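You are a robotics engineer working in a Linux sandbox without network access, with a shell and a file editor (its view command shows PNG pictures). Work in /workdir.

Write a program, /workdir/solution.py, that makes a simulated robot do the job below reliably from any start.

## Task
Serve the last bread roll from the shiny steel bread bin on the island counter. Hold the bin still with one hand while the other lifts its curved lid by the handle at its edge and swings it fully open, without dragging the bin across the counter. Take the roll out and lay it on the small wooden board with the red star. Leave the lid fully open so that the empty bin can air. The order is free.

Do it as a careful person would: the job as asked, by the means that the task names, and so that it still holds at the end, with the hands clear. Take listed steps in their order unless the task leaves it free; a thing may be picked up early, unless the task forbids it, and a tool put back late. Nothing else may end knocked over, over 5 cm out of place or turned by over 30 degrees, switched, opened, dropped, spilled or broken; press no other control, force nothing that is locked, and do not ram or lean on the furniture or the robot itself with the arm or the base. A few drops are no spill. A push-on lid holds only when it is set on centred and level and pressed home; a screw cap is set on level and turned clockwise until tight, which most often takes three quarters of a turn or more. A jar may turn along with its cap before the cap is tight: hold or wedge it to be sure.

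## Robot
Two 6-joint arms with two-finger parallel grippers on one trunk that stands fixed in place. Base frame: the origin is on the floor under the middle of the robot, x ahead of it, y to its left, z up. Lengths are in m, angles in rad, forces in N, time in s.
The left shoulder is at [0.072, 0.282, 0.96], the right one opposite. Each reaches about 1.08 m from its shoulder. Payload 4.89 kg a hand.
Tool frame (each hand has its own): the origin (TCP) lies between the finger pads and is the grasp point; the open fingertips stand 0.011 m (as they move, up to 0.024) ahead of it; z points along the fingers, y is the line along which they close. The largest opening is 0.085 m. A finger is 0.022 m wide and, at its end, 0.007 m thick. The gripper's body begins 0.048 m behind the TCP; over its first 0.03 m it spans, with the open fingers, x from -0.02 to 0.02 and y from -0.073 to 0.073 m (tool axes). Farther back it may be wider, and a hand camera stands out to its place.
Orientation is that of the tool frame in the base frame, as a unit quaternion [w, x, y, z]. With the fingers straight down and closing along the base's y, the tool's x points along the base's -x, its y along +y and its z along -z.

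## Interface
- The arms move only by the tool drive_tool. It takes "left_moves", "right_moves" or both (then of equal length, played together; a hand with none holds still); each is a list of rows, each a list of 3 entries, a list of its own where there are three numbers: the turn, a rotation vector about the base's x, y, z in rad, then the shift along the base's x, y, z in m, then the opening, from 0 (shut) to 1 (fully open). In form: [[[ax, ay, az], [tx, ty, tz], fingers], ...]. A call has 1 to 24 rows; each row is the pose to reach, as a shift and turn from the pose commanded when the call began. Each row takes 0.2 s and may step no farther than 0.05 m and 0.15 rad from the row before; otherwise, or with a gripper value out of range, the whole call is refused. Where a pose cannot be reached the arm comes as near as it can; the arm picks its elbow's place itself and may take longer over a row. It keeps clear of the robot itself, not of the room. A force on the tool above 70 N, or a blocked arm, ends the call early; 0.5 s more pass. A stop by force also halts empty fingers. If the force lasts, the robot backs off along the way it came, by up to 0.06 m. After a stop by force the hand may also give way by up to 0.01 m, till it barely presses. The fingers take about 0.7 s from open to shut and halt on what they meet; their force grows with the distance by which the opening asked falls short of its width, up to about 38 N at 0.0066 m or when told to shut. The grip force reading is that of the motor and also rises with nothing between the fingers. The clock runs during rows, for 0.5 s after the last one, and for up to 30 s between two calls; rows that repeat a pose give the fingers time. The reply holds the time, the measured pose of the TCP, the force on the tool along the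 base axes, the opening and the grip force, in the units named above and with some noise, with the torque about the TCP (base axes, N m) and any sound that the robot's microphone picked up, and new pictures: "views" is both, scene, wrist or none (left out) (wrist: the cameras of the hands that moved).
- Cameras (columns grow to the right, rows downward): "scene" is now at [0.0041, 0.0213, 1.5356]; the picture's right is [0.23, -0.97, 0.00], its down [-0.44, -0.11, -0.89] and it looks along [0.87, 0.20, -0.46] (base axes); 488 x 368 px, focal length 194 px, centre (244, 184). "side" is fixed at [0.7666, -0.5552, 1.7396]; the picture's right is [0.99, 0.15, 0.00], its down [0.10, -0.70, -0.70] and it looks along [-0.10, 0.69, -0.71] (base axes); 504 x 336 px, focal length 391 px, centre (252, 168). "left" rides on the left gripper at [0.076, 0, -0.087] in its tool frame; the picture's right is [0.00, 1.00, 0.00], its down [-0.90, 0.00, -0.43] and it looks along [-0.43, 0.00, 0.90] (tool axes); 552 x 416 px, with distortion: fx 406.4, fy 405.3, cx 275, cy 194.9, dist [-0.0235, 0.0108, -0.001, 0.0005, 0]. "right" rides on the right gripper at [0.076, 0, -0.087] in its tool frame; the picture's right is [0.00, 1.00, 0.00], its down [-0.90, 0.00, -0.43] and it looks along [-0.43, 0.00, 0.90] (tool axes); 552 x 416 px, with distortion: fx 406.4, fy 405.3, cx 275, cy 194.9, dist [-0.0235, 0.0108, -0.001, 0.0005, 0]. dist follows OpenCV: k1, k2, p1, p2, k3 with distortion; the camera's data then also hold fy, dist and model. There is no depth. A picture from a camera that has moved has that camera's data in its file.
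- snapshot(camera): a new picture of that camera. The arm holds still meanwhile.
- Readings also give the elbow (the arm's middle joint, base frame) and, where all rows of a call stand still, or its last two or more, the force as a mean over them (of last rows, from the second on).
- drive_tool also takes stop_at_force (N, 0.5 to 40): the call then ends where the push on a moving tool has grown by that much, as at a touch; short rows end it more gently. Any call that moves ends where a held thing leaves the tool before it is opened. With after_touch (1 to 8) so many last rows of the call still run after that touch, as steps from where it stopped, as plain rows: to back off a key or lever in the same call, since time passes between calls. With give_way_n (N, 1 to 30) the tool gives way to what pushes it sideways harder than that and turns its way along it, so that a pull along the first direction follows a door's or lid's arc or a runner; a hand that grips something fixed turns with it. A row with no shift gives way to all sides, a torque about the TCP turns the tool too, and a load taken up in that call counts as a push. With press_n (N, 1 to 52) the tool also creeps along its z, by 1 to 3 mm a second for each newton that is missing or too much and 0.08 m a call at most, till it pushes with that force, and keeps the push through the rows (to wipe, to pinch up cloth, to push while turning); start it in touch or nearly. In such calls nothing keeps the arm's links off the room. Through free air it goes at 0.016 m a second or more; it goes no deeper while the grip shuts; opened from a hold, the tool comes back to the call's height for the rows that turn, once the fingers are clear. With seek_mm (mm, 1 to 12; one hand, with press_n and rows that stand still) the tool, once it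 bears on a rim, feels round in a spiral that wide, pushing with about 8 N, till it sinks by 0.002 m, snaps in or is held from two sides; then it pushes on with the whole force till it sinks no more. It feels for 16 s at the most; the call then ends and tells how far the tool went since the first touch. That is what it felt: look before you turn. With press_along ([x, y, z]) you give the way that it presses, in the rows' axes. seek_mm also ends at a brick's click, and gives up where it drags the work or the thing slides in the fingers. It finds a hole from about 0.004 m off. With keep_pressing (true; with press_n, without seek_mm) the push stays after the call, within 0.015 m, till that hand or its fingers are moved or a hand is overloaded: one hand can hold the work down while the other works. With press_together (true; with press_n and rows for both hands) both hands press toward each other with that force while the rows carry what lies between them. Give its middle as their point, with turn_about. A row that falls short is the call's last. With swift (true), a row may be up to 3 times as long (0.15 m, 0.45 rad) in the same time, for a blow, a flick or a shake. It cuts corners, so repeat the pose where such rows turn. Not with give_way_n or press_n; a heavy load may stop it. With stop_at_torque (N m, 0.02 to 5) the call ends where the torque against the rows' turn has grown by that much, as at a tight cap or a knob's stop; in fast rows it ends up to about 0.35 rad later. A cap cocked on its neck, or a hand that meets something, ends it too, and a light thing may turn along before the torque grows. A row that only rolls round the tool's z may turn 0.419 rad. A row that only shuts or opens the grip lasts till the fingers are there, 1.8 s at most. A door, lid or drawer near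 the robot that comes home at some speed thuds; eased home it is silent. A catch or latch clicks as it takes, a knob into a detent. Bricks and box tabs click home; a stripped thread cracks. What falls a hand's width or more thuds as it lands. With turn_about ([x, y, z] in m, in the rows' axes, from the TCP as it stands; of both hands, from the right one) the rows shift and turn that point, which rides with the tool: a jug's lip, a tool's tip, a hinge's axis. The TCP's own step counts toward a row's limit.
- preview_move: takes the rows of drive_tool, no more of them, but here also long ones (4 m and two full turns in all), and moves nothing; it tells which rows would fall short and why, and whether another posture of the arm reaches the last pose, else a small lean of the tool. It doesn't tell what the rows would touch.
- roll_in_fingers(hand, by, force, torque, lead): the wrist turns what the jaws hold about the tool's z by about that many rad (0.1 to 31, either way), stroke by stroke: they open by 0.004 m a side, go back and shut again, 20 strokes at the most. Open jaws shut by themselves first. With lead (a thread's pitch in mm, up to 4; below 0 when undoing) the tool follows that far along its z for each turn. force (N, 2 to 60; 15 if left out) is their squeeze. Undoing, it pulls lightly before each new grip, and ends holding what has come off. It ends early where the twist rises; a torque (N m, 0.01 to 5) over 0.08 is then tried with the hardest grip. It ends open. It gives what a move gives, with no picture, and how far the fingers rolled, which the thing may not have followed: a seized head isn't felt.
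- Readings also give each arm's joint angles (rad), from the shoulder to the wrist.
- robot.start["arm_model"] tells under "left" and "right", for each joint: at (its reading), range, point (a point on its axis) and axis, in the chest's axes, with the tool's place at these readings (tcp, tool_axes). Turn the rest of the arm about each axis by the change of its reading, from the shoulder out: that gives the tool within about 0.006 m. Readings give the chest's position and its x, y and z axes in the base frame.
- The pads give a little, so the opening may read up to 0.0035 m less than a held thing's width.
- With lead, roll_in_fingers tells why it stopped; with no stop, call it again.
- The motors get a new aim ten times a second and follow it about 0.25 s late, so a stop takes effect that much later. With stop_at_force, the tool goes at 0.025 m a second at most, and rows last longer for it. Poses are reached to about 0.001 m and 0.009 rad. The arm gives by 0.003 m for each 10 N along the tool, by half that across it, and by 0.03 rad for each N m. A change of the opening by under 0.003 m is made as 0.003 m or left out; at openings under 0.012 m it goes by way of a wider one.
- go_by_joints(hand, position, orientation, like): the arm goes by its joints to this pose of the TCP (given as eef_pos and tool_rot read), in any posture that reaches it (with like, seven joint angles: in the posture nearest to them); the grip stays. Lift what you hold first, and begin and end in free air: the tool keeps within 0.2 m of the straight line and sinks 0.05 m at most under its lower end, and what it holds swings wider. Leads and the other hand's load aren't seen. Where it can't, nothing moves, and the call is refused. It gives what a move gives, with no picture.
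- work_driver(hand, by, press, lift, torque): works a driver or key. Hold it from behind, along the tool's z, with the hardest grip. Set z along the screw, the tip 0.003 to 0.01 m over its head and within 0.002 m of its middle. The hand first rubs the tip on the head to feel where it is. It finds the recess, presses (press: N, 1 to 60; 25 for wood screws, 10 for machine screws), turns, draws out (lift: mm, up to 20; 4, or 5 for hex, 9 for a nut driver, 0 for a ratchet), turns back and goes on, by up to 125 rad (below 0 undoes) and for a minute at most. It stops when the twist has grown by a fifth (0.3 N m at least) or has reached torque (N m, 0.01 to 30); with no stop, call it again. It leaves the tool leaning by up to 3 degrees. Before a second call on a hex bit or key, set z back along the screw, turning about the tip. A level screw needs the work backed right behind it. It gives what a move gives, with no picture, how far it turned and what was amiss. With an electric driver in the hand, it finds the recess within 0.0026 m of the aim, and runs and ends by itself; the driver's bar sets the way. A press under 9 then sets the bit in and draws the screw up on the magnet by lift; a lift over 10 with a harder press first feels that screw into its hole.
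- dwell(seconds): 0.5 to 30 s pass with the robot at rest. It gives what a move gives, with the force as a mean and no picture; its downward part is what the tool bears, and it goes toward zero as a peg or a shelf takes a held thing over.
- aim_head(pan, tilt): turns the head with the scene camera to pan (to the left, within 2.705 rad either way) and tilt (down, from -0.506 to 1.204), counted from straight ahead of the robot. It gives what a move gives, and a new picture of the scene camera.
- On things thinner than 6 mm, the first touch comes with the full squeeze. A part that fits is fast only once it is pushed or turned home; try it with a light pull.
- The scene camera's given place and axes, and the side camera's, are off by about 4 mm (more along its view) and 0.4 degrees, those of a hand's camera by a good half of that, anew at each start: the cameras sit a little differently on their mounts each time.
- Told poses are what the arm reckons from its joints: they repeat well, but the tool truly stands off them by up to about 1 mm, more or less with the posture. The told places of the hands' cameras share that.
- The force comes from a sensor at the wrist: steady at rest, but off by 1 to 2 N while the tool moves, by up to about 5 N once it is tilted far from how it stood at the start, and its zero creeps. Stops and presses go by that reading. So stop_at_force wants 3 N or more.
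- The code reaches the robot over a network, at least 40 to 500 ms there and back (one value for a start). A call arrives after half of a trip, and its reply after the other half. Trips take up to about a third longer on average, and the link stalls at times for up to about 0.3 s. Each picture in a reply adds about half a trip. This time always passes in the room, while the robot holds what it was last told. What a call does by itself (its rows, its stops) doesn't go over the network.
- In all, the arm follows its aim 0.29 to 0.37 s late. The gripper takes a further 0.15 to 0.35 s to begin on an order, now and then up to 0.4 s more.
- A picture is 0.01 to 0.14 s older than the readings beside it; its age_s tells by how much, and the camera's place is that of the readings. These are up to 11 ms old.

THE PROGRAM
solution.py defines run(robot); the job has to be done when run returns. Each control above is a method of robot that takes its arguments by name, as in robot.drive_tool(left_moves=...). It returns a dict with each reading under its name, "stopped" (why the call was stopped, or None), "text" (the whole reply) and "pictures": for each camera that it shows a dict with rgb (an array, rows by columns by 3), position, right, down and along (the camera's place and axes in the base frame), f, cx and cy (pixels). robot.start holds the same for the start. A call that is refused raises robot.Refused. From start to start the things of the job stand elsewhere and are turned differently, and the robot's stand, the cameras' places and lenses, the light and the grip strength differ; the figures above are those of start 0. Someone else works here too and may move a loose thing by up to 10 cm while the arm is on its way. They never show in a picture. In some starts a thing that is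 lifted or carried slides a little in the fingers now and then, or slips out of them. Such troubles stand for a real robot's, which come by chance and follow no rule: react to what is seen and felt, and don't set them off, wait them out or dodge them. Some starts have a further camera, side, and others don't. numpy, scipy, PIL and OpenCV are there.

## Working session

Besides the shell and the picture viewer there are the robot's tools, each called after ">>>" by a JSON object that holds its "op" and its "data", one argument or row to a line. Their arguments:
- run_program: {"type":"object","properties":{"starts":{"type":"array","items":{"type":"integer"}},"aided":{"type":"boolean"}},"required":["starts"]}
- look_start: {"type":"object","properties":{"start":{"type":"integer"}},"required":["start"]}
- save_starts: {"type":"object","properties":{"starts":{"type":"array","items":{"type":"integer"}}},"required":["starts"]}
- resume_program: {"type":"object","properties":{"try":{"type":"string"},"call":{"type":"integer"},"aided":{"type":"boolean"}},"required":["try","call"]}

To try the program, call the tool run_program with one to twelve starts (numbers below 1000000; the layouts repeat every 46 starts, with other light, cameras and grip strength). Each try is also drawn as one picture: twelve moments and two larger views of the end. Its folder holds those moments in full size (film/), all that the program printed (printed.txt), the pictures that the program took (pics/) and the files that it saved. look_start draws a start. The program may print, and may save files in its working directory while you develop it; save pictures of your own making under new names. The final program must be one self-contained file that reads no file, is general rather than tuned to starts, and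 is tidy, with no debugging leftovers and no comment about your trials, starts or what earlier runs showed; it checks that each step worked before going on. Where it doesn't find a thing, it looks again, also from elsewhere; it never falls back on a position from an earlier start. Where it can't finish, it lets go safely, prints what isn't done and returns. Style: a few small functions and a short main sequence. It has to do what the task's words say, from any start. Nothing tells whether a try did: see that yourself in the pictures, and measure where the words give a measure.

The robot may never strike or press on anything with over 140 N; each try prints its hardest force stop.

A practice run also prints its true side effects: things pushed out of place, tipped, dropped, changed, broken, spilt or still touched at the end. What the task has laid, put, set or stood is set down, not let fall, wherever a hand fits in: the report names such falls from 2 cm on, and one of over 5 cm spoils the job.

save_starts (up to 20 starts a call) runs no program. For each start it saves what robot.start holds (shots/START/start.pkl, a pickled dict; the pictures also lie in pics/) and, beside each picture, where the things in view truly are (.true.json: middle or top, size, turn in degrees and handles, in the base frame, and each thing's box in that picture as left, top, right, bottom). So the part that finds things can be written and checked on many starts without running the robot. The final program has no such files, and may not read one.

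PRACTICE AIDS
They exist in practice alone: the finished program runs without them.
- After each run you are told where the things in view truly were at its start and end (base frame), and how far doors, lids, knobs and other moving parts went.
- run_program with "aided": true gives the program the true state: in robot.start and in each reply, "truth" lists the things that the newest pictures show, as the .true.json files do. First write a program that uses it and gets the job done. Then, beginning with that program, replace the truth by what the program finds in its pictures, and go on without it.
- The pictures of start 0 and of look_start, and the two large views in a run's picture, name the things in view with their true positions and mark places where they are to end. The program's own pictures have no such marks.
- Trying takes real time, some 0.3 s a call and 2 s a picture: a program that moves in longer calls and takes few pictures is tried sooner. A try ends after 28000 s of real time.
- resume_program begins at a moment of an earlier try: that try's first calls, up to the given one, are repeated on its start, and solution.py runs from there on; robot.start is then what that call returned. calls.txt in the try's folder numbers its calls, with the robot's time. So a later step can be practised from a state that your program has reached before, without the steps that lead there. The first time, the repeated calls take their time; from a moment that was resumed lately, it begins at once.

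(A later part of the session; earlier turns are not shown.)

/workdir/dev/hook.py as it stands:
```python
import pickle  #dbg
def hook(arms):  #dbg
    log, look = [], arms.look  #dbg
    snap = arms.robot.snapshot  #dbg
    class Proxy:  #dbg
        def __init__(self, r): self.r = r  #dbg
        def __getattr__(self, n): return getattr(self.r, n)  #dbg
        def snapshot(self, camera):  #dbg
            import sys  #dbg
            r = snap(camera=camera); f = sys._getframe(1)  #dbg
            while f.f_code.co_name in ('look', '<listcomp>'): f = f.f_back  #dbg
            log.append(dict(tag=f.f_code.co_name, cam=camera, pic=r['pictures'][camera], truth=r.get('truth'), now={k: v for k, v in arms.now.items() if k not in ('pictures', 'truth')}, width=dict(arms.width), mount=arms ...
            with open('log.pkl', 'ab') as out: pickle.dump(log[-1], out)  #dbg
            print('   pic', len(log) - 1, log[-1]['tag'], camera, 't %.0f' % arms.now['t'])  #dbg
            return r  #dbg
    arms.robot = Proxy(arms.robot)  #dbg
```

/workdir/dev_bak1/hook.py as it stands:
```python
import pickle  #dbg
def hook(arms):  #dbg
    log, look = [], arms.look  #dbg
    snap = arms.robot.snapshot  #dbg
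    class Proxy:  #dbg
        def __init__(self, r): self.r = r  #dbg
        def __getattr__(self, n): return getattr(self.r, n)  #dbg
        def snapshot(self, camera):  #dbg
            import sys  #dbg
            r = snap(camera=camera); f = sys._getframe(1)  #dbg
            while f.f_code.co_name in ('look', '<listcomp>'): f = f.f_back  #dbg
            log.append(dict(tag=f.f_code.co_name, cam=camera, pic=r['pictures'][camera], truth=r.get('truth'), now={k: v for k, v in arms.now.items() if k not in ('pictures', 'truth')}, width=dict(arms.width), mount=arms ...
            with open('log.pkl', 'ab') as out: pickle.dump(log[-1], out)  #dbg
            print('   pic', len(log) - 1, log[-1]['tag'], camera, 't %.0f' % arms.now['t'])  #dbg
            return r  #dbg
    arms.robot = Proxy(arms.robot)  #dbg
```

```bash
cd /workdir/dev; ls; cat mk.sh; wc -l p*.py; cat p1_geom.py
```

```text
a.txt
b.txt
base.py
build.sh
collect.py
collect2.py
data.py
ed.py
hook.py
kin.py
m1.py
m2.py
m3.py
m4.py
m5.py
m6.py
m7.py
m8.py
mk.sh
mont.py
o.txt
ov.py
p1_geom.py
p2_plan.py
p3_motion.py
p4_view.py
p5_find.py
p6_job.py
quiet.py
scene_a.png
showlog.py
side_a.png
side_b.png
sl.py
summ.py
sv.py
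t3.py
t4.py
t5.py
t6.py
t7.py
truth.py
v.png
v1.py
v10.py
v11.py
v12.py
v2.py
v3.py
v4.py
v5.py
v6.py
v7.py
v8.py
v9.py
v_a.png
vis.py
way.txt
x1.py
#!/bin/bash
cd /workdir/dev && ./build.sh p1_geom.py quiet.py hook.py p2_plan.py p4_view.py p5_find.py p3_motion.py p6_job.py
  214 p1_geom.py
  175 p2_plan.py
  129 p3_motion.py
   94 p4_view.py
  167 p5_find.py
  233 p6_job.py
 1012 total
from collections import namedtuple
from functools import lru_cache, partial, reduce

import cv2
import numpy as np
from scipy.spatial.transform import Rotation

rad = np.radians
UP = np.array([0.0, 0.0, 1.0])
SIDE = {"left": 1.0, "right": -1.0}
OTHER = {"left": "right", "right": "left"}

# The robot: link lengths, and joint ranges less a margin that also keeps off the singular postures.
UPPER_ARM, FOREARM, WRIST_OFFSET, WRIST, HAND, JAW = 0.425, 0.392, 0.134, 0.1, 0.242, 0.085
Q_MIN = np.array([-1.5, -1.2, 0.22, 0.4, 0.3, -2.98])
Q_MAX = np.array([1.5, 1.7, 2.6, 4.4, 2.8, 2.98])
CAMERA_AT, CAMERA_TILT = np.array([0.076, 0.0, -0.087]), np.arcsin(0.43)

# The things: heights in the base frame, radii about the lid's hinge, angles up from the bin's front.
COUNTER_Z, BIN_FLOOR_Z, BOARD_Z, HINGE_Z = 0.95, 0.96, 0.962, 0.98
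BIN_HALF, WALL_R, LID_R, BAR_R = 0.16, 0.128, 0.125, 0.146
BAR_SHUT, LID_TRAVEL = rad(13.2), rad(82)
ROLL_HALF, ROLL_RISE, SQUEEZE = np.array([0.043, 0.033, 0.023]), 0.021, 0.68
BOARD_HALF, STAR_AT = np.array([0.089, 0.054]), 0.06
BOWL_R, BOWL_Z, ABOVE_ALL = 0.145, 1.037, 1.15


# ---------------------------------------------------------------- geometry

def dot(a, b):
    return np.sum(a * b, -1)


def norm(v):
    return np.linalg.norm(v, axis=-1)


def unit(v):
    return v / (norm(v)[..., None] + 1e-12)


def mix(a, b, angle):
    """The direction that lies by `angle` from a toward b."""
    angle = np.asarray(angle)[..., None]
    return a * np.cos(angle) + b * np.sin(angle)


def heading(angle):
    return mix(np.array([1.0, 0, 0]), np.array([0, 1.0, 0]), angle)


def frame(z, x):
    """Tool axes (as columns) with this z and, as nearly as may be, this x."""
    z, x = np.broadcast_arrays(unit(z), x)
    x = unit(x - dot(x, z)[..., None] * z)
    return np.stack([x, np.cross(z, x), z], -1)


def grid(*values):
    """Every combination of the values, one flat array for each."""
    return [g.ravel() for g in np.meshgrid(*values, indexing="ij")]


class Flat:
    """A thing that lies level, with its middle at (x, y, z) and its own x toward yaw."""

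    def __init__(self, x, y, yaw, z):
        self.pose, self.centre, self.axes = np.array([x, y, yaw]), np.array([x, y, z]), frame(UP, heading(yaw))

    def local(self, points):
        return (points - self.centre) @ self.axes


class Bin(Flat):
    """The bread bin, centred on its hinge and facing along its own x, with its lid `opened` by an angle."""

    def __init__(self, x, y, facing, opened=0.0):
        super().__init__(x, y, facing, HINGE_Z)
        self.opened, (self.front, self.axis, _) = opened, self.axes.T

    def at(self, angle, radius, along=0.0):
        return (self.centre + np.asarray(radius)[..., None] * mix(self.front, UP, angle)
                + np.asarray(along)[..., None] * self.axis)

    def holds(self, points):
        return (np.abs(self.local(points)[..., :2]) < [WALL_R, BIN_HALF]).all(-1)

    def distance(self, points, swinging=False):
        """Distance of points from the bin; while the lid swings it counts as solid and without its handle."""
        f, a, h = np.moveaxis(self.local(points), -1, 0)
        r, beyond = np.hypot(f, np.maximum(h, 0)), np.abs(a) - BIN_HALF
        body = r - LID_R
        if self.opened > LID_TRAVEL / 2 and not swinging:
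            edge = np.hypot(f - 0.122 * np.cos(self.opened), h - 0.122 * np.sin(self.opened)) - 0.004
            back = np.where(np.arctan2(np.maximum(h, 0), f) > self.opened, np.abs(r - 0.119) - 0.007, edge)
            sill = slab(np.abs(f - 0.124) - 0.004, h)
            body = np.minimum(np.minimum(back, sill), slab(np.abs(f) - WALL_R, points[..., 2] - BIN_FLOOR_Z))
        bar = np.hypot(f - 0.138 * np.cos(BAR_SHUT + self.opened), h - 0.138 * np.sin(BAR_SHUT + self.opened))
        walls, handle = slab(r - WALL_R, np.abs(beyond + 0.004) - 0.004), slab(bar - 0.013, np.abs(a) - 0.043)
        return np.min([slab(body, beyond), walls] + ([] if swinging else [handle]), 0)


class Counter:
    """What is known of the things on the counter."""

    bin = board = bowl = bare = None

    def height(self, points):
        """The height of what a thing would lie on at these places."""
        return np.where(self.bin.holds(points), BIN_FLOOR_Z, np.where(self.on_board(points), BOARD_Z, COUNTER_Z))

    def on_board(self, points, margin=0.0):
        return (np.abs(self.board.local(points)[..., :2]) < BOARD_HALF - margin).all(-1)

    def distance(self, points, swinging=False):
        """Distance of points from the counter and the things on it; before these are found, from all that is low."""
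        z = points[..., 2]
        parts = [z - COUNTER_Z, self.bin.distance(points, swinging) if self.bin else slab(0.45 - points[..., 0], z - ABOVE_ALL)]
        if self.board:
            parts.append(slab((np.abs(self.board.local(points)[..., :2]) - BOARD_HALF).max(-1), z - BOARD_Z))
        if self.bowl:
            parts.append(slab(norm(self.bowl.local(points)[..., :2]) - BOWL_R - 0.012, z - BOWL_Z - 0.01))
        return np.min(parts, 0)


def slab(a, b):
    """Signed distance from the overlap of two bodies at right angles."""
    return np.hypot(np.maximum(a, 0), np.maximum(b, 0)) + np.minimum(np.maximum(a, b), 0)


# ---------------------------------------------------------------- the arms' model

def shoulder(hand):
    return np.array([0.06, 0.42 * SIDE[hand], 0.96])


def joints_for(hand, p, R):
    """The six joint angles (elbow up) that put the tool at p, R."""
    s, x, z = SIDE[hand], R[..., 0], R[..., 2]
    c = p - HAND * z - shoulder(hand)
    pan = np.arctan2(c[..., 1], c[..., 0]) + s * np.arcsin(np.minimum(WRIST_OFFSET / norm(c[..., :2]), 1))
    out, side = heading(pan), heading(pan + np.pi / 2)
    w = unit(np.cross(z, side))
    u, h = dot(c - WRIST * w, out), (c - WRIST * w)[..., 2]
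    q3 = np.arccos(np.clip((u * u + h * h - UPPER_ARM ** 2 - FOREARM ** 2) / (2 * UPPER_ARM * FOREARM), -1, 1))
    q2 = np.arctan2(u, h) - np.arctan2(FOREARM * np.sin(q3), UPPER_ARM + FOREARM * np.cos(q3))
    q4 = (q2 + q3 + np.pi / 2 - np.arctan2(dot(w, out), w[..., 2]) + 1.3) % (2 * np.pi) - 1.3
    q5 = np.arccos(np.clip(-s * dot(z, side), -1, 1))
    q6 = np.arctan2(s * dot(np.cross(w, x), z), -dot(w, x))
    return np.stack([-s * pan, q2, q3, q4, q5, q6], -1)


def links(hand, q):
    """For joint angles q: the tool's p and R, the elbow, the forearm's end, the inward and the wrist's direction."""
    s, (q1, q2, q3, q4, q5, q6) = SIDE[hand], np.moveaxis(q, -1, 0)
    out, inward = heading(-s * q1), heading(-s * (q1 + np.pi / 2))
    elbow = shoulder(hand) + UPPER_ARM * mix(UP, out, q2)
    end = elbow + FOREARM * mix(UP, out, q2 + q3)
    w = mix(UP, out, q2 + q3 - q4 + np.pi / 2)
    z = mix(inward, s * np.cross(inward, w), -q5)
    R = frame(z, mix(-w, s * np.cross(z, w), q6))
    return end + WRIST_OFFSET * inward + WRIST * w + HAND * z, R, elbow, end, inward, w


def fingertip(width):
    """How far the fingertips stand ahead of the TCP at this opening."""
    return np.sqrt(0.0575 ** 2 - (width / 2 - 0.0057) ** 2) - 0.0333


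def hand_balls(width):
    """The hand as balls (x, y, z, radius) in the tool frame; the first twelve are the finger pads."""
    g, tip = width / 2, fingertip(width)
    knuckle = np.array([0.061 - 0.006 * (1 - width / JAW), -0.064 - 0.022 * width / JAW])
    joint = np.array([g + 0.024, tip - 0.051])
    finger = [(0.007, g + 0.0035, tip - back, 0.004) for back in (0.004, 0.013, 0.022)]
    finger += [(0.005, g + 0.008, tip - 0.031, 0.008), (0.009, g + 0.008, tip - 0.047, 0.011),
               (0.007, *joint, 0.009), (0.005, *(joint + knuckle) / 2, 0.011), (0.005, *knuckle, 0.012)]
    balls = [(x * i, y * j, z, r) for x, y, z, r in finger for i in (1, -1) for j in (1, -1)]
    balls += [(0, 0.022, -0.085, 0.026), (0, -0.022, -0.085, 0.026), (0.05, 0, -0.11, 0.016), (0.083, 0, -0.102, 0.027)]
    return np.array(balls + [(0, 0, -z, r) for z, r in [(0.115, 0.042), (0.15, 0.043), (0.19, 0.045), (0.23, 0.048), (0.265, 0.05)]])


def arm_balls(hand, q, width):
    """Centres and radii of the balls that make up a hand and its arm."""
    p, R, elbow, end, inward, w = links(hand, q)
    local = hand_balls(width)
    wrist, upper = end + WRIST_OFFSET * inward, elbow + 0.138 * inward
    balls = [(wrist + t * w, 0.048) for t in (-0.02, 0.02, 0.06)]
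    balls += [(end + t * inward, 0.048) for t in (-0.015, 0.03, 0.08)]
    balls += [(end + t * (elbow - end), 0.046 + 0.02 * t) for t in (0.15, 0.3, 0.45, 0.6, 0.8, 1)]
    balls += [(upper + t * (shoulder(hand) - elbow), 0.07) for t in (0, 0.25, 0.5)]
    centres = np.concatenate([p[..., None, :] + local[:, :3] @ np.swapaxes(R, -1, -2),
                              np.stack([c for c, _ in balls], -2)], -2)
    return centres, np.concatenate([local[:, 3], [r for _, r in balls]])


def joint_room(q):
    """How far the nearest joint is from the end of its range; below 0 where the pose is out of reach."""
    return np.minimum(q - Q_MIN, Q_MAX - q).min(-1)


def wrist_room(hand, q, width):
    """How far the hand is from where the robot stops it, lest it meet the end of its own forearm."""
    p, R, _, end, inward, _ = links(hand, q)
    balls = hand_balls(width)
    balls = balls[balls[:, 2] > -0.112]
    return (norm(balls[:, :3] - (end - 0.015 * inward - p)[..., None, :] @ R) - balls[:, 3]).min(-1) - 0.072


def arm_gap(first, second):
    """Least distance between two arms given as balls."""
    (a, ra), (b, rb) = first, second
    squares = dot(a, a)[..., :, None] + dot(b, b)[..., None, :] - 2 * a @ np.swapaxes(b, -1, -2)
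    return (np.sqrt(np.maximum(squares, 0)) - ra[:, None] - rb).min((-1, -2))
```

```bash
cd /workdir/dev; cat p6_job.py; cat p3_motion.py
```

```text
from p3_motion import *  #dev


# ---------------------------------------------------------------- the job

# For each hand: where its camera stands and the y that it looks at. The later ones serve to look again.
LOOKOUTS = [{"left": ((0.56, 0.3, 1.45), 0.2), "right": ((0.56, -0.2, 1.45), -0.02)},
            {"left": ((0.58, 0.5, 1.4), 0.35), "right": ((0.56, -0.05, 1.35), -0.05)},
            {"left": ((0.56, 0.1, 1.37), 0.1), "right": ((0.58, -0.4, 1.42), -0.25)}]
FULLY_OPEN = LID_TRAVEL - rad(2)


def stand_back(arms, counter, hands=(*SIDE,), lookout=LOOKOUTS[0]):
    """Bring the hands, open, to where they are clear of everything and overlook the counter."""
    for hand in hands * 2:
        eye, y = lookout[hand]
        p, R = camera_pose(np.array(eye), np.array([0.85, y, HINGE_Z]), [-1, 0, 0])
        if norm(arms.pose(hand)[0] - p) > 0.012:
            if holds_roll(arms, hand):
                here, axes = arms.pose(hand)
                set_down(arms, hand, np.r_[here[:2], counter.height(here) + ROLL_RISE], axes)
            arms.width[hand] = JAW
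            arms.travel(hand, p, R, counter.distance)


def survey(arms, counter, lookouts=LOOKOUTS):
    """Find the bin with its lid, the board, the bowl and some bare counter; returns the hands' views."""
    print('SURVEY')  #dbg
    views = []
    for lookout in lookouts:
        stand_back(arms, counter, lookout=lookout)
        views = arms.look() + views
        bin_, board = find_bin(views, counter.bin), find_board(views)
        if bin_ and board:
            counter.bin, counter.board = bin_, board
            counter.bowl = counter.bowl or find_bowl(views, bin_)
            counter.bare = bare_spots(views[:2], counter)
            return views[:2]
    raise Unfinished("the board is not to be seen" if bin_ else "the bread bin is not to be seen")


def hold_bin(arms, hand, p, R):
    """Press the shut fingertips down on the rim of an end wall. False if they did not meet it."""
    met = arms.line(hand, p + 0.008 * UP, R, step=0.005, stop_at_force=8) and arms.touch(hand, p - 0.006 * UP, 4)
    if met:
        free = arms.force_at_rest(hand)
        arms.follow(hand, *(np.array([part] * 8) for part in arms.aim[hand]), press_n=32, press_along=[0, 0, -1], keep_pressing=True)
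        print('   hold', np.round(arms.pose(hand)[0] - p, 4), arms.force_at_rest(hand) - free)  #dbg
        return (arms.force_at_rest(hand) - free)[2] > 10
    return False


def on_handle(arms, hand):
    return 0.004 < arms.now[hand + "_gripper_width"] < 0.012


def swing_lid(arms, hand, bin_, how):
    """Take the handle and swing the lid, in stretches and at last slowly, until its stop is felt."""
    if not arms.line(hand, *swing_pose(bin_, *how, bin_.opened), step=0.004, stop_at_force=6):
        return
    swings = [(rad(last), rad(2), force) for last, force in [(27, 15), (54, 15), (79, 15), (79, 25), (79, 40)]]
    creeps = [(LID_TRAVEL + rad(2.5), rad(0.4), force) for force in (4, 5, 6, 8, 12)]
    for last, step, force in swings + creeps:
        before = bin_.opened
        if before > last - step:
            continue
        arms.grip(hand, 0.014)  # A fresh grip for each stretch, so that no strain builds up against the hinge.
        arms.grip(hand, 0)
        if not on_handle(arms, hand):
            return
        arms.follow(hand, *swing_pose(bin_, *how, np.arange(last, before + step / 2, -step)[::-1]), stop_at_force=force)
        p, R = arms.pose(hand)
        f, _, h = bin_.local(p + (fingertip(0.01) - 0.011) * R[:, 2])
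        print('   swing %.1f' % np.degrees(np.arctan2(h, f) - BAR_SHUT), arms.now[hand + "_gripper_width"], arms.now[hand + "_contact_force"])  #dbg
        if not on_handle(arms, hand):
            return
        bin_.opened = float(np.clip(np.arctan2(h, f) - BAR_SHUT, 0, LID_TRAVEL))
        if bin_.opened > LID_TRAVEL - rad(1 if bin_.opened < before + step else 0.3):
            return


def try_opening(arms, counter, wary):
    """One hand holds the bin down while the other swings the lid; both end just clear of the bin."""
    cost, holder, opener, hold, swing = plan_opening(counter)
    print('OPEN', cost, holder, np.round(hold, 2), np.round(swing, 2))  #dbg
    if cost >= HOPELESS:
        raise Unfinished("the hands cannot reach the bin and its handle together")
    (p, R), (bar_p, bar_R) = hold_pose(counter.bin, *hold), swing_pose(counter.bin, *swing, counter.bin.opened)
    arms.width.update({holder: 0.0, opener: 0.026})
    if not (arms.travel(opener, bar_p - 0.09 * bar_R[:, 2], bar_R, counter.distance)
            and arms.travel(holder, p + 0.06 * UP, R, counter.distance)):
        return
    seen = refit_bin(arms.look([holder, opener]), counter.bin)
    if wary and not seen:
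        return
    counter.bin = seen or counter.bin
    if hold_bin(arms, holder, *hold_pose(counter.bin, *hold)):
        swing_lid(arms, opener, counter.bin, swing)
        arms.grip(opener, 0.022)
        arms.line(opener, arms.aim[opener][0] - 0.05 * arms.aim[opener][1][:, 2])
    arms.line(holder, arms.aim[holder][0] + 0.06 * UP)


def open_bin(arms, counter):
    """Open the lid until the cameras show it fully open; returns the hands' last views."""
    views = survey(arms, counter)
    for attempt in range(5):
        if counter.bin.opened < FULLY_OPEN:
            try_opening(arms, counter, wary=attempt < 2)
            views = survey(arms, counter)
    if counter.bin.opened < FULLY_OPEN:
        raise Unfinished("the lid is not fully open")
    return views


def locate_roll(arms, counter, views):
    """Look at the roll from close by: where the views suggest it, in the bin, on the board; else survey anew."""
    print('LOCATE')  #dbg
    for lookout in LOOKOUTS[1:] + [None]:
        guess = find_roll(views, counter)
        for target in [thing.centre for thing in (guess, counter.bin, Flat(*counter.board.pose, HINGE_Z)) if thing]:
            looks = {hand: plan_look(hand, target, counter, arms.joints(hand)) for hand in SIDE}
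            hand = min(looks, key=lambda hand: looks[hand][0])
            print('   look', hand, '%.2f' % looks[hand][0])  #dbg
            stand_back(arms, counter, (OTHER[hand],))
            if looks[hand][0] < HOPELESS and arms.travel(hand, *looks[hand][1:], counter.distance):
                roll = find_roll(arms.look([hand]), counter)
                if roll:
                    return roll
        if lookout:
            views = survey(arms, counter, [lookout] + LOOKOUTS)
    raise Unfinished("the roll is not to be seen")


def holds_roll(arms, hand):
    """Whether the fingers, half shut and at rest, feel something between them."""
    if arms.half_shut(hand): print('   holds', arms.now[hand + "_gripper_width"], [arms.robot.dwell(seconds=0.5)[hand + "_finger_force"] for _ in range(3)])  #dbg
    return arms.half_shut(hand) and any(arms.rest()[hand + "_finger_force"] > 0.4 for _ in range(3))


def pick_roll(arms, counter, roll, plan, wary):
    """Reach in along the plan's path, take the roll gently and come out again. True if it is then held."""
    hand, path, passed = plan.hand, plan.path, []
    stand_back(arms, counter, (OTHER[hand],))
    if not arms.travel(hand, path[3], plan.R, counter.distance):
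        return False
    for k in (2, 1, 0):
        if k == 0 and wary:
            shift = np.abs((find_roll(arms.look([hand]), counter, roll.centre, -1).centre - roll.centre) @ plan.R)
            print('   shift', np.round(shift, 4))  #dbg
            if (shift > [0.02, 0.008, 0.02]).any():
                break
        passed.append(path[k + 1])
        arms.line(hand, path[k], plan.R, step=0.005, stop_at_force=5)
        if norm(arms.pose(hand)[0] - path[k]) > 0.007:
            break
    else:
        arms.grip(hand, SQUEEZE * 2 * norm(plan.R[:, 1] @ roll.axes * ROLL_HALF))
    for p in reversed(passed):
        arms.line(hand, p, step=0.012)
    return holds_roll(arms, hand)


def set_down(arms, hand, p, R):
    """Lower the roll from above p until it is borne, let go of it and withdraw."""
    borne = (not arms.line(hand, p + 0.02 * UP, R, step=0.004, stop_at_force=5)) or arms.touch(hand, p - 0.025 * UP, 3)
    print('   set down', borne, np.round(arms.pose(hand)[0] - p, 4))  #dbg
    arms.grip(hand, JAW)
    arms.line(hand, above(*arms.aim[hand]), step=0.01)


def lay_roll(arms, counter, hand, offset, R, detour):
    """Bring the held roll over the board, check that the board is still there, and set the roll down."""
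    for _ in range(3):
        (p,), (drop_R,), (cost,) = plan_drop(hand, offset[None], R[None], landing_spots(counter, detour), counter.distance)
        print('LAY', np.round(p, 3), '%.2f' % cost)  #dbg
        if cost >= HOPELESS or not arms.travel(hand, above(p, drop_R), drop_R, counter.distance, 0.025):
            return False
        if not holds_roll(arms, hand):
            return False
        before, counter.board = counter.board, find_board(arms.look()) or counter.board
        if norm(before.centre - counter.board.centre) < 0.015:
            set_down(arms, hand, p, drop_R)
            return True
    return False


def move_roll(arms, counter, roll, wary):
    """Carry the roll to the board or, if no hand can, to where the other one can take it. True if it was set down."""
    detour = 3 if counter.bin.holds(roll.centre) else 50
    plan = plan_carry(roll, landing_spots(counter), counter)
    if plan.cost > detour:
        plan = plan_carry(roll, landing_spots(counter, detour), counter)
    print('CARRY', plan.hand, '%.2f' % plan.cost)  #dbg
    if plan.cost >= HOPELESS:
        raise Unfinished("no hand can take the roll where it lies")
    if not pick_roll(arms, counter, roll, plan, wary):
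        return False
    if lay_roll(arms, counter, plan.hand, plan.path[0] - roll.centre, plan.R, detour):
        return True
    if holds_roll(arms, plan.hand) and arms.travel(plan.hand, plan.path[3], plan.R, counter.distance):
        for p in plan.path[2:0:-1]:
            arms.line(plan.hand, p, step=0.005, stop_at_force=5)
        set_down(arms, plan.hand, plan.path[0], plan.R)
    return False


def serve_roll(arms, counter, views):
    """Move the roll until it has been set down and is seen lying well on the board."""
    laid = False
    for attempt in range(7):
        roll = locate_roll(arms, counter, views)
        if laid and counter.on_board(roll.centre, 0.025):
            return
        laid = attempt < 6 and move_roll(arms, counter, roll, wary=attempt < 2)
        views = survey(arms, counter)
    raise Unfinished("the roll is not on the board")


def run(robot):
    arms, counter = Arms(robot), Counter()
    hook(arms)  #dbg
    left_to_do = "open the lid and lay the roll on the board"
    try:
        views = open_bin(arms, counter)
        left_to_do = "lay the roll on the board"
        serve_roll(arms, counter, views)
        left_to_do = "leave the lid fully open"
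        open_bin(arms, counter)
        print("Done: the roll lies on the board and the lid is fully open.")
    except (Unfinished, robot.Refused) as reason:
        print(f"Could not {left_to_do}: {reason}")
        stand_back(arms, counter)
from p5_find import *  #dev


# ---------------------------------------------------------------- moving

class Unfinished(Exception):
    """The job cannot go on."""


class Arms:
    """The robot, its latest readings, and what each hand was last told."""

    def __init__(self, robot):
        self.robot, self.now, self.chance = robot, robot.start, np.random.default_rng(0)
        self.width = {hand: min(self.now[hand + "_gripper_width"], JAW) for hand in SIDE}
        self.aim = {hand: self.pose(hand) for hand in SIDE}
        self.mount = {hand: mount_error(self.now["pictures"][hand], *self.pose(hand)) for hand in SIDE}
        self.cameras = [*SIDE] + [camera for camera in self.now["pictures"] if camera not in SIDE]

    def pose(self, hand):
        return (np.array(self.now[hand + "_eef_pos"]),
                Rotation.from_quat(np.roll(self.now[hand + "_tool_rot"], -1)).as_matrix())

    def joints(self, hand):
        return np.delete(self.now[hand + "_joint angles"], 2)

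    def rest(self):
        self.now = self.robot.dwell(seconds=0.5)
        return self.now

    def force_at_rest(self, hand):
        return np.array(self.rest()[hand + "_contact_force"])

    def half_shut(self, hand):
        return 0.04 < self.width[hand] < JAW - 0.01

    def balls(self, hand):
        return arm_balls(hand, self.joints(hand), self.width[hand])

    def look(self, cameras=None):
        """New views from these cameras, or from all with the hands' first."""
        balls = [self.balls(hand) for hand in SIDE]
        shifts = {hand: self.pose(hand)[1] @ self.mount[hand] for hand in SIDE}
        return [View(self.robot.snapshot(camera=camera)["pictures"][camera], shifts.get(camera, 0), balls)
                for camera in cameras or self.cameras]

    def follow(self, hand, p, R, **options):
        """Drive through these poses, one a row. False if something stopped the hand."""
        for k in range(0, len(p), 24):
            p0, R0 = self.aim[hand]
            turns = Rotation.from_matrix(R[k:k + 24] @ R0.T).as_rotvec()
            rows = [[t.tolist(), s.tolist(), self.width[hand] / JAW] for t, s in zip(turns, p[k:k + 24] - p0)]
            self.now = self.robot.drive_tool(**{hand + "_moves": rows}, **options)
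            if norm(self.pose(hand)[0] - p[k:k + 24][-1]) > 0.025 and not self.now["stopped"]: print('   SHORT', [l for l in self.now['text'].split(chr(10)) if 'reach' in l], np.round(self.joints(hand), 2), np.round(self.pose(hand)[0] - p[k:k + 24][-1], 3))  #dbg
            if self.now["stopped"]:
                print('   STOP', hand, self.now["stopped"][:100])  #dbg
                self.aim[hand] = self.pose(hand)
                return False
            self.aim[hand] = p[k:k + 24][-1], R[k:k + 24][-1]
        return True

    def line(self, hand, p, R=None, step=0.02, **options):
        """Drive straight to a pose."""
        p0, R0 = self.aim[hand]
        turn = np.zeros(3) if R is None else Rotation.from_matrix(R @ R0.T).as_rotvec()
        rows = int(max(norm(p - p0) / step, norm(turn) / 0.1)) + 1
        share = np.arange(1, rows + 1)[:, None] / rows
        return self.follow(hand, p0 + share * (p - p0), Rotation.from_rotvec(share * turn).as_matrix() @ R0, **options)

    def touch(self, hand, p, force):
        """Creep toward p until the hand bears on something or gets no farther. False if it meets nothing."""
        way, free = unit(p - self.aim[hand][0]), self.force_at_rest(hand)
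        for _ in range(3):
            before = self.aim[hand][0]
            if self.line(hand, p, step=0.001, stop_at_force=force):
                return False
            print('   touch', hand, 'push %.1f' % ((free - self.force_at_rest(hand)) @ way), np.round(self.pose(hand)[0] - p, 4))  #dbg
            if norm(self.aim[hand][0] - before) < 0.0015 or (free - self.force_at_rest(hand)) @ way > 1:
                break
        return True

    def grip(self, hand, width):
        self.width[hand] = float(np.clip(width, 0, JAW))
        self.line(hand, self.aim[hand][0])

    def route(self, hand, goal, distance):
        """Joint angles along a way to goal that keeps clear of the things and the other arm."""
        start, other = self.joints(hand), self.balls(OTHER[hand])
        share = np.linspace(0, 1, 25)[:, None]
        straight = start + share * (goal - start)

        def gaps(q):
            balls = arm_balls(hand, q, self.width[hand])
            load = distance(links(hand, q)[0]) - 0.03 if self.half_shut(hand) else np.inf
            return reduce(np.minimum, [(distance(balls[0]) - balls[1]).min(-1), arm_gap(balls, other) - 0.015,
                                       3 * wrist_room(hand, q, self.width[hand]) + 0.025, load])

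        first, last = gaps(straight[[0, -1]])
        wanted = np.minimum(0.04, np.minimum(first + 0.1 * share[:, 0], last + 0.1 * (1 - share[:, 0])))
        bend, best = np.zeros((2, 6)), np.inf
        shapes = np.hstack([np.sin(np.pi * share), 0.5 * np.sin(2 * np.pi * share)])
        for spread in (0, 0.3, 0.3, 0.2, 0.15, 0.1, 0.05):
            bends = bend + spread * self.chance.normal(size=(60 if spread else 1, 2, 6))
            q = straight + shapes @ bends
            lack = np.maximum(wanted - gaps(q), 0).max(-1)
            lack += 0.1 * np.maximum(min(joint_room(start), 0) - joint_room(q), 0).max(-1)
            cost = lack + 0.004 * norm(bends).sum(-1)
            if cost.min() < best:
                best, bend, worst = cost.min(), bends[cost.argmin()], lack[cost.argmin()]
            if worst < 0.003:
                break
        way = straight + shapes @ bend
        print('   route', hand, 'lack %.3f gaps %.3f %.3f min %.3f bend %.2f' % (worst, first, last, gaps(way).min(), norm(bend).sum()))  #dbg
        return way if gaps(way).min() > min(first, max(last, 0), 0.015) - 0.004 else None

    def travel(self, hand, p, R, distance, step=0.035):
        """Go to a pose through free air. False if there is no way or the hand did not get there."""
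        way = self.route(hand, joints_for(hand, p, R), distance)
        if way is None:
            return False
        ps, Rs = links(hand, way)[:2]
        turns = Rotation.from_matrix(Rs[1:] @ np.swapaxes(Rs[:-1], 1, 2)).magnitude()
        rows = np.r_[0, np.cumsum(np.maximum(norm(np.diff(ps, axis=0)) / step, turns / 0.095) + 1e-6)]
        marks = np.linspace(0, rows[-1], int(rows[-1]) + 2)[1:]
        self.aim[hand] = links(hand, way[0])[:2]
        self.follow(hand, *links(hand, np.stack([np.interp(marks, rows, q) for q in way.T], -1))[:2])
        self.aim[hand] = self.pose(hand)
        print('   travel', hand, np.round(self.aim[hand][0] - p, 4), 'rows', len(marks))  #dbg
        return norm(self.aim[hand][0] - p) < 0.012
```

```bash
cd /workdir/dev; cat p2_plan.py; cat p4_view.py
```

```text
from p1_geom import *  #dev


# ---------------------------------------------------------------- planning

PADS = 12
HOPELESS = 100


def strain(margin, wanted):
    """A cost that grows as a margin shrinks below what is wanted, and is prohibitive below 0."""
    return np.maximum(1 - margin / wanted, 0) ** 2 + HOPELESS * (margin < 0)


def pose_cost(hand, p, R, width, distance, wanted=0.012):
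    """The cost of tool poses for reach and clearance, the finger pads' own clearance, and the joint angles."""
    q = joints_for(hand, p, R)
    centres, radii = arm_balls(hand, q, width)
    gaps = distance(centres) - radii
    cost = strain(joint_room(q), 0.35) + strain(wrist_room(hand, q, width), 0.008)
    cost += strain(gaps[..., PADS:].min(-1) - 0.003, wanted)
    return cost, gaps[..., :PADS].min(-1), q


def hold_pose(bin_, end, angle, turn, rise, lean, camera):
    """The shut fingertips' edge laid across an end wall's rim, rising inward so that it clears the lid."""
    normal, tangent = mix(bin_.front, UP, angle), mix(UP, -bin_.front, angle)
    edge = mix(mix(-end[..., None] * bin_.axis, tangent, turn), normal, rise)
    square = frame(edge, -normal)
    R = frame(mix(square[..., 0], square[..., 1], lean), edge * camera[..., None])
    across = 0.007 * np.sign(-dot(R[..., 1], square[..., 0]))[..., None] * R[..., 1]
    return bin_.at(angle, WALL_R, end * (BIN_HALF - 0.002)) - fingertip(0) * R[..., 2] + across, R


def swing_pose(bin_, skew, first, last, camera, opened):
    """The hand on the handle's bar with the lid `opened`; its slope to the lid goes from first to last."""
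    slope = BAR_SHUT + opened + first + (last - first) * opened / LID_TRAVEL
    z = -mix(mix(bin_.front, UP, slope), bin_.axis, skew)
    return bin_.at(BAR_SHUT + opened, BAR_R) - (fingertip(0.01) - 0.011) * z, frame(z, camera[..., None] * bin_.axis)


Opening = namedtuple("Opening", "cost holder opener hold swing")


def plan_opening(counter):
    """Choose which hand holds the bin and how, and how the other one swings the lid."""
    bin_, distance = counter.bin, partial(counter.distance, swinging=True)
    holds = grid([1, -1], rad([75, 90]), rad([-22, 0, 22]), rad([18, 28]), rad(np.arange(-72, 73, 12)), [1, -1])
    swings = grid(rad(np.arange(-50, 51, 10)), rad([0, 15, 30, 45]), rad([-60, -50, -40, -30, -15, 0]), [1, -1])
    hold_p, hold_R = hold_pose(bin_, *holds)
    swing_p, swing_R = swing_pose(bin_, *(v[:, None] for v in swings), np.linspace(bin_.opened, LID_TRAVEL, 5))
    plans = []
    for holder, opener in OTHER.items():
        cost, _, hold_q = pose_cost(holder, hold_p, hold_R, 0, distance)
        hold_cost = (cost + strain(joint_room(joints_for(holder, hold_p + 0.06 * UP, hold_R)), 0.1)
                     + 0.6 * np.cos(holds[1]) + 0.4 * holds[2] ** 2 + holds[3] ** 2 + 0.15 * (holds[5] > 0))
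        cost, pads, swing_q = pose_cost(opener, swing_p, swing_R, 0.022, distance)
        swing_cost = ((cost + strain(pads + 0.001, 0.005)).max(-1) + HOPELESS * (np.ptp(swing_q[..., 5], axis=1) > 3)
                      + 0.8 * swings[0] ** 2 + 0.5 * swings[1] ** 2 + 0.3 * swings[2] ** 2)
        best_swings = np.argsort(swing_cost)[:60]
        swinging = arm_balls(opener, swing_q[best_swings], 0.01)
        for h in np.argsort(hold_cost)[:60]:
            gap = arm_gap(arm_balls(holder, hold_q[h], 0), swinging).min(-1)
            total = hold_cost[h] + swing_cost[best_swings] + 2 * strain(gap - 0.015, 0.06)
            s = best_swings[total.argmin()]
            plans.append(Opening(total.min(), holder, opener, [v[h] for v in holds], [v[s] for v in swings]))
    return min(plans, key=lambda plan: plan.cost)


def camera_pose(eye, target, x):
    """The tool pose that puts the hand's camera at eye, looking at target, the tool's x toward x."""
    R = frame(target - eye, x) @ Rotation.from_rotvec([0, CAMERA_TILT, 0]).as_matrix()
    return eye - R @ CAMERA_AT, R


def plan_look(hand, target, counter, q_now):
    """The cost and the tool pose of the best close view of target."""
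    around, climb, reach, roll = grid(rad(np.arange(0, 360, 15)), rad([40, 50, 60, 70]), [0.3, 0.36], rad(np.arange(0, 360, 30)))
    toward = mix(heading(around), UP, climb)
    upright = frame(-toward, -UP)
    p, R = camera_pose(target + reach[:, None] * toward, target, mix(upright[..., 0], upright[..., 1], roll))
    cost, pads, q = pose_cost(hand, p, R, JAW, counter.distance, 0.04)
    ranges = np.linspace(0.04, 0.2, 5)
    sight = (counter.distance(target + ranges[:, None] * toward[:, None]) / ranges).min(-1)
    cost += strain(pads - 0.015, 0.04) + 3 * strain(sight - 0.1, 0.6) + (climb - rad(60)) ** 2 + 0.05 * norm(q - q_now)
    return cost.min(), p[cost.argmin()], R[cost.argmin()]


Carry = namedtuple("Carry", "cost hand path R")


def roll_distance(points, roll):
    d = roll.local(points) / ROLL_HALF
    return norm(d) * (norm(d) - 1) / (norm(d / ROLL_HALF) + 1e-9)


def grasps(hand, roll, distance):
    """The most promising tool poses for taking the roll, best across its width, and their costs."""
    askew, bank, tilt, camera, back = grid(rad(np.arange(-90, 90, 5)), rad([-12, -6, 0, 6, 12]),
                                           rad(np.arange(-70, 71, 7)), [1, -1], [0.003, 0.008])
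    y = mix(heading(roll.pose[2] + np.pi / 2 - askew), UP, bank)
    down = frame(y, -UP)
    z = mix(down[..., 0], down[..., 1], tilt)
    p, R = roll.centre - back[:, None] * z, frame(z, camera[:, None] * np.cross(y, z))
    cost, pads, _ = pose_cost(hand, p, R, JAW, distance)
    pads = np.minimum(pads, pose_cost(hand, p, R, SQUEEZE * 2 * ROLL_HALF[1], distance)[1])
    cost += strain(pads - 0.001, 0.006) + 0.9 * np.sin(askew) ** 2 + bank ** 2 + 20 * back
    best = np.argsort(cost)[:300]
    return p[best], R[best], cost[best]


def ways_out(hand, p, R, roll, counter):
    """For each grasp, the best three legs to leave with the roll (and, backwards, to come), and their cost."""
    bin_, distance = counter.bin, counter.distance
    swerve, climb, home = grid(rad([-45, -20, 0, 20, 45]), rad([0, 25, 50]), [0, 0.8])
    first = mix(-R[:, None, :, 2], R[:, None, :, 0], swerve)
    if bin_.holds(roll.centre):
        homeward = home[:, None] * unit(shoulder(hand) - roll.centre)
        later = unit(mix(bin_.front, UP, climb) + homeward / 2), unit(mix(bin_.front, UP, rad(55)) + homeward)
    else:
        later = first, first
    legs = np.stack(np.broadcast_arrays(0.04 * first, 0.05 * later[0], 0.06 * later[1]), -2)
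    shifts = np.cumsum(np.repeat(legs / 2, 2, -2), -2)
    ps, Rs = p[:, None, None] + shifts, R[:, None, None]
    cost, pads, _ = pose_cost(hand, ps, np.broadcast_to(Rs, ps.shape + (3,)), JAW, distance)
    fingers = hand_balls(JAW)[:32]
    graze = roll_distance(ps[..., None, :] + fingers[:, :3] @ np.swapaxes(Rs, -1, -2), roll) - fingers[:, 3]
    cost = ((cost + strain(pads - 0.001, 0.006)).max(-1) + strain(graze[:, :, 1:].min((-1, -2)) - 0.001, 0.006)
            + strain(distance(roll.centre + shifts[:, :, 2:]).min(-1) - 0.03, 0.014)
            + strain(first[..., 2] - 0.1, 0.4) + 0.05 * swerve ** 2)
    best = np.arange(len(p)), cost.argmin(-1)
    return ps[best][:, 1::2], cost[best]


def plan_drop(hand, offset, R, spots, distance):
    """For grasps (offset of the TCP from the roll, R): the best tool pose to lay the roll on one of the spots."""
    turn, k = grid(rad(np.arange(0, 360, 10)), np.arange(len(spots.centre)))
    about = Rotation.from_rotvec(turn[:, None] * UP).as_matrix()
    ps, Rs = spots.centre[k] + (about @ offset[:, None, :, None])[..., 0], about @ R[:, None]
    cost = spots.cost[k] + strain(joint_room(joints_for(hand, above(ps, Rs), Rs)), 0.1)
    near = cost < HOPELESS
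    fit, pads, _ = pose_cost(hand, ps[near], Rs[near], JAW, distance, 0.025)
    cost[near] += fit + strain(pads, 0.008)
    best = np.arange(len(offset)), cost.argmin(-1)
    return ps[best], Rs[best], cost[best]


def above(p, R):
    """Where the hand waits before it lays the roll down, and withdraws to."""
    return p + 0.03 * UP - 0.03 * R[..., 2]


Spots = namedtuple("Spots", "centre cost")


def landing_spots(counter, detour=None):
    """Where the roll's middle may go: over the board or, at the cost of a detour, over the bare counter."""
    shift = np.array([0, -0.02, 0.02, -0.035, 0.035])
    centre, cost = counter.board.centre + shift[:, None] * counter.board.axes[:, 0], 250 * shift ** 2
    if detour:
        centre, cost = np.vstack([centre, counter.bare]), np.r_[cost, detour + 0.05 * np.arange(len(counter.bare))]
    return Spots(centre + ROLL_RISE * UP, cost)


def plan_carry(roll, spots, counter):
    """The best hand, grasp and way out to bring the roll to one of the spots."""
    plans = []
    for hand in SIDE:
        p, R, cost = grasps(hand, roll, counter.distance)
        way, way_cost = ways_out(hand, p, R, roll, counter)
        drop_cost = plan_drop(hand, p - roll.centre, R, spots, counter.distance)[2]
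        k = (cost + way_cost + drop_cost).argmin()
        print('   carry', hand, np.round([cost[k], way_cost[k], drop_cost[k]], 2), 'z', R[k, :, 2].round(2), 'x', R[k, :, 0].round(2))  #dbg
        plans.append(Carry((cost + way_cost + drop_cost)[k], hand, np.vstack([p[k], way[k]]), R[k]))
    return min(plans, key=lambda plan: plan.cost)
from p2_plan import *  #dev


# ---------------------------------------------------------------- seeing

class View:
    """A picture without lens distortion, its camera, and what it shows where the robot is not in the way."""

    def __init__(self, picture, shift=0.0, robot_balls=()):
        self.eye = np.array(picture["position"]) + shift
        self.axes = np.array([picture["right"], picture["down"], picture["along"]])
        self.K = np.array([[picture["f"], 0, picture["cx"]], [0, picture.get("fy", picture["f"]), picture["cy"]], [0, 0, 1]])
        self.rgb = cv2.undistort(picture["rgb"], self.K, np.array(picture.get("dist", np.zeros(5)))).astype(np.float32)
        self.free = np.pad(np.ones(np.subtract(self.rgb.shape[:2], 12), np.float32), 6)
        shell = unit(np.random.default_rng(0).normal(size=(80, 3)))
        for centres, radii in robot_balls:
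            for centre, radius in zip(centres, radii + 0.005):
                if (centre - self.eye) @ self.axes[2] > radius + 0.005:
                    cv2.fillConvexPoly(self.free, cv2.convexHull(self.pixels(centre + radius * shell).astype(np.int32)), 0)
        self.tone = cv2.GaussianBlur(np.log(self.rgb + 15), (0, 0), 0.9)
        self.warmth, self.redness = self.tone[..., 0] - self.tone[..., 2], self.tone[..., 0] - self.tone[..., 1]
        # Each pixel's edge as a vector at twice the gradient's angle, weak and strong edges alike.
        down, right = np.gradient(self.tone, axis=(0, 1))
        edges = np.stack([(right ** 2 - down ** 2).sum(-1), (2 * right * down).sum(-1)], -1)
        self.edges = edges * (self.free / (cv2.GaussianBlur(norm(edges), (0, 0), 3) + 3e-4))[..., None]

    def pixels(self, points):
        p = (points - self.eye).astype(np.float32) @ (self.K @ self.axes).T.astype(np.float32)
        return p[..., :2] / np.maximum(p[..., 2:], 1e-3)

    def sample(self, image, points, spread=0.0):
        """The image's values where the points appear, blurred over about `spread` metres; 0 outside it."""
        sigma = np.clip(spread * self.K[0, 0] / norm(points[..., 0, :] - self.eye).mean(), 0.6, 12)
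        uv = self.pixels(points).reshape(-1, points.shape[-2], 2)
        values = cv2.remap(cv2.GaussianBlur(image, (0, 0), sigma), uv, None, cv2.INTER_LINEAR)
        return values.reshape(points.shape[:-1] + image.shape[2:])

    def agreement(self, points, tangents, spread):
        """How well the picture's edges run along these tangents at these points: about 1 if so, 0 by chance."""
        u, v = np.moveaxis(self.pixels(points + 0.001 * tangents) - self.pixels(points), -1, 0)
        e = self.sample(self.edges, points, spread)
        return (e[..., 0] * (v * v - u * u) - 2 * e[..., 1] * u * v) / (u * u + v * v + 1e-6)


def ramp(value, low, high):
    return np.clip((value - low) / (high - low), 0, 1)


def climb(score, start, spreads, steps):
    """The nearby peak of a score, followed from a blurred match down to a sharp one, and its height."""
    offsets = np.unique(np.stack(grid(*[np.arange(-3, 4)] * 3), -1) * steps, axis=0)
    for spread in spreads:
        for step in (spread, spread / 3):
            heights = score(start + step * offsets, spread)
            start = start + step * offsets[heights.argmax()]
    return start, heights.max()


def search(score, xs, ys, yaws, spreads, steps):
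    """The best pose (x, y, yaw) near the given ones, either way round, and its score."""
    poses = np.stack(grid(xs, ys, yaws), -1)
    heights = np.concatenate([score(part, spreads[0]) for part in np.array_split(poses, len(poses) // 3000 + 1)])
    peaks = []
    for _ in range(3):
        best = poses[heights.argmax()]
        heights[(norm((poses - best)[:, :2]) < 0.025) & (np.abs(np.sin(poses[:, 2] - best[2])) < 0.3)] = -np.inf
        peaks += [climb(score, best + [0, 0, flip], spreads[1:], steps) for flip in (0, np.pi)]
    return max(peaks, key=lambda peak: peak[1])


def place(points, poses, shift=1):
    """Points (or, without shift, directions) of a thing's own frame for each of its poses (x, y, yaw)."""
    return points @ np.swapaxes(frame(UP, heading(poses[:, 2])), 1, 2) + poses[:, None] * [shift, shift, 0]


def strokes(ends, count):
    """Points along straight strokes, given by their ends, and the tangents there."""
    a, b = np.moveaxis(np.array(ends, float), -2, 0)
    share = (np.arange(count)[:, None, None] + 0.5) / count
    return (a + share * (b - a)).reshape(-1, 3), np.tile(unit(b - a), (count, 1))


def mount_error(picture, p, R):
    """How far a hand's camera sits off its told place (tool axes), from where it sees the open finger pads."""
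    x, inner, rubber, outer, root, tip = 0.0112, 0.0427, 0.0444, 0.0494, -0.0261, 0.0085
    pad = np.array([[(x, outer, root), (x, outer, tip)], [(x, rubber, root), (x, rubber, tip)],
                    [(x, rubber, tip), (x, outer, tip)], [(x, rubber, root), (x, outer, root)],
                    [(0.008, inner, 0.0115), (-0.006, inner, 0.0115)], [(-0.0106, inner, -0.014), (-0.0106, inner, 0.0045)]])
    points, tangents = strokes(np.vstack([pad, pad * [1, -1, 1]]), 10)
    view = View(picture)
    score = lambda errors, spread: view.agreement(p + (points - errors[:, None]) @ R.T, tangents @ R.T, spread).mean(-1)
    error, height = climb(score, np.zeros(3), (0.001, 0.0002), 2.5)
    print('   mount', np.round(error, 4), '%.2f' % height)  #dbg
    return error if height > 1 else np.zeros(3)
```

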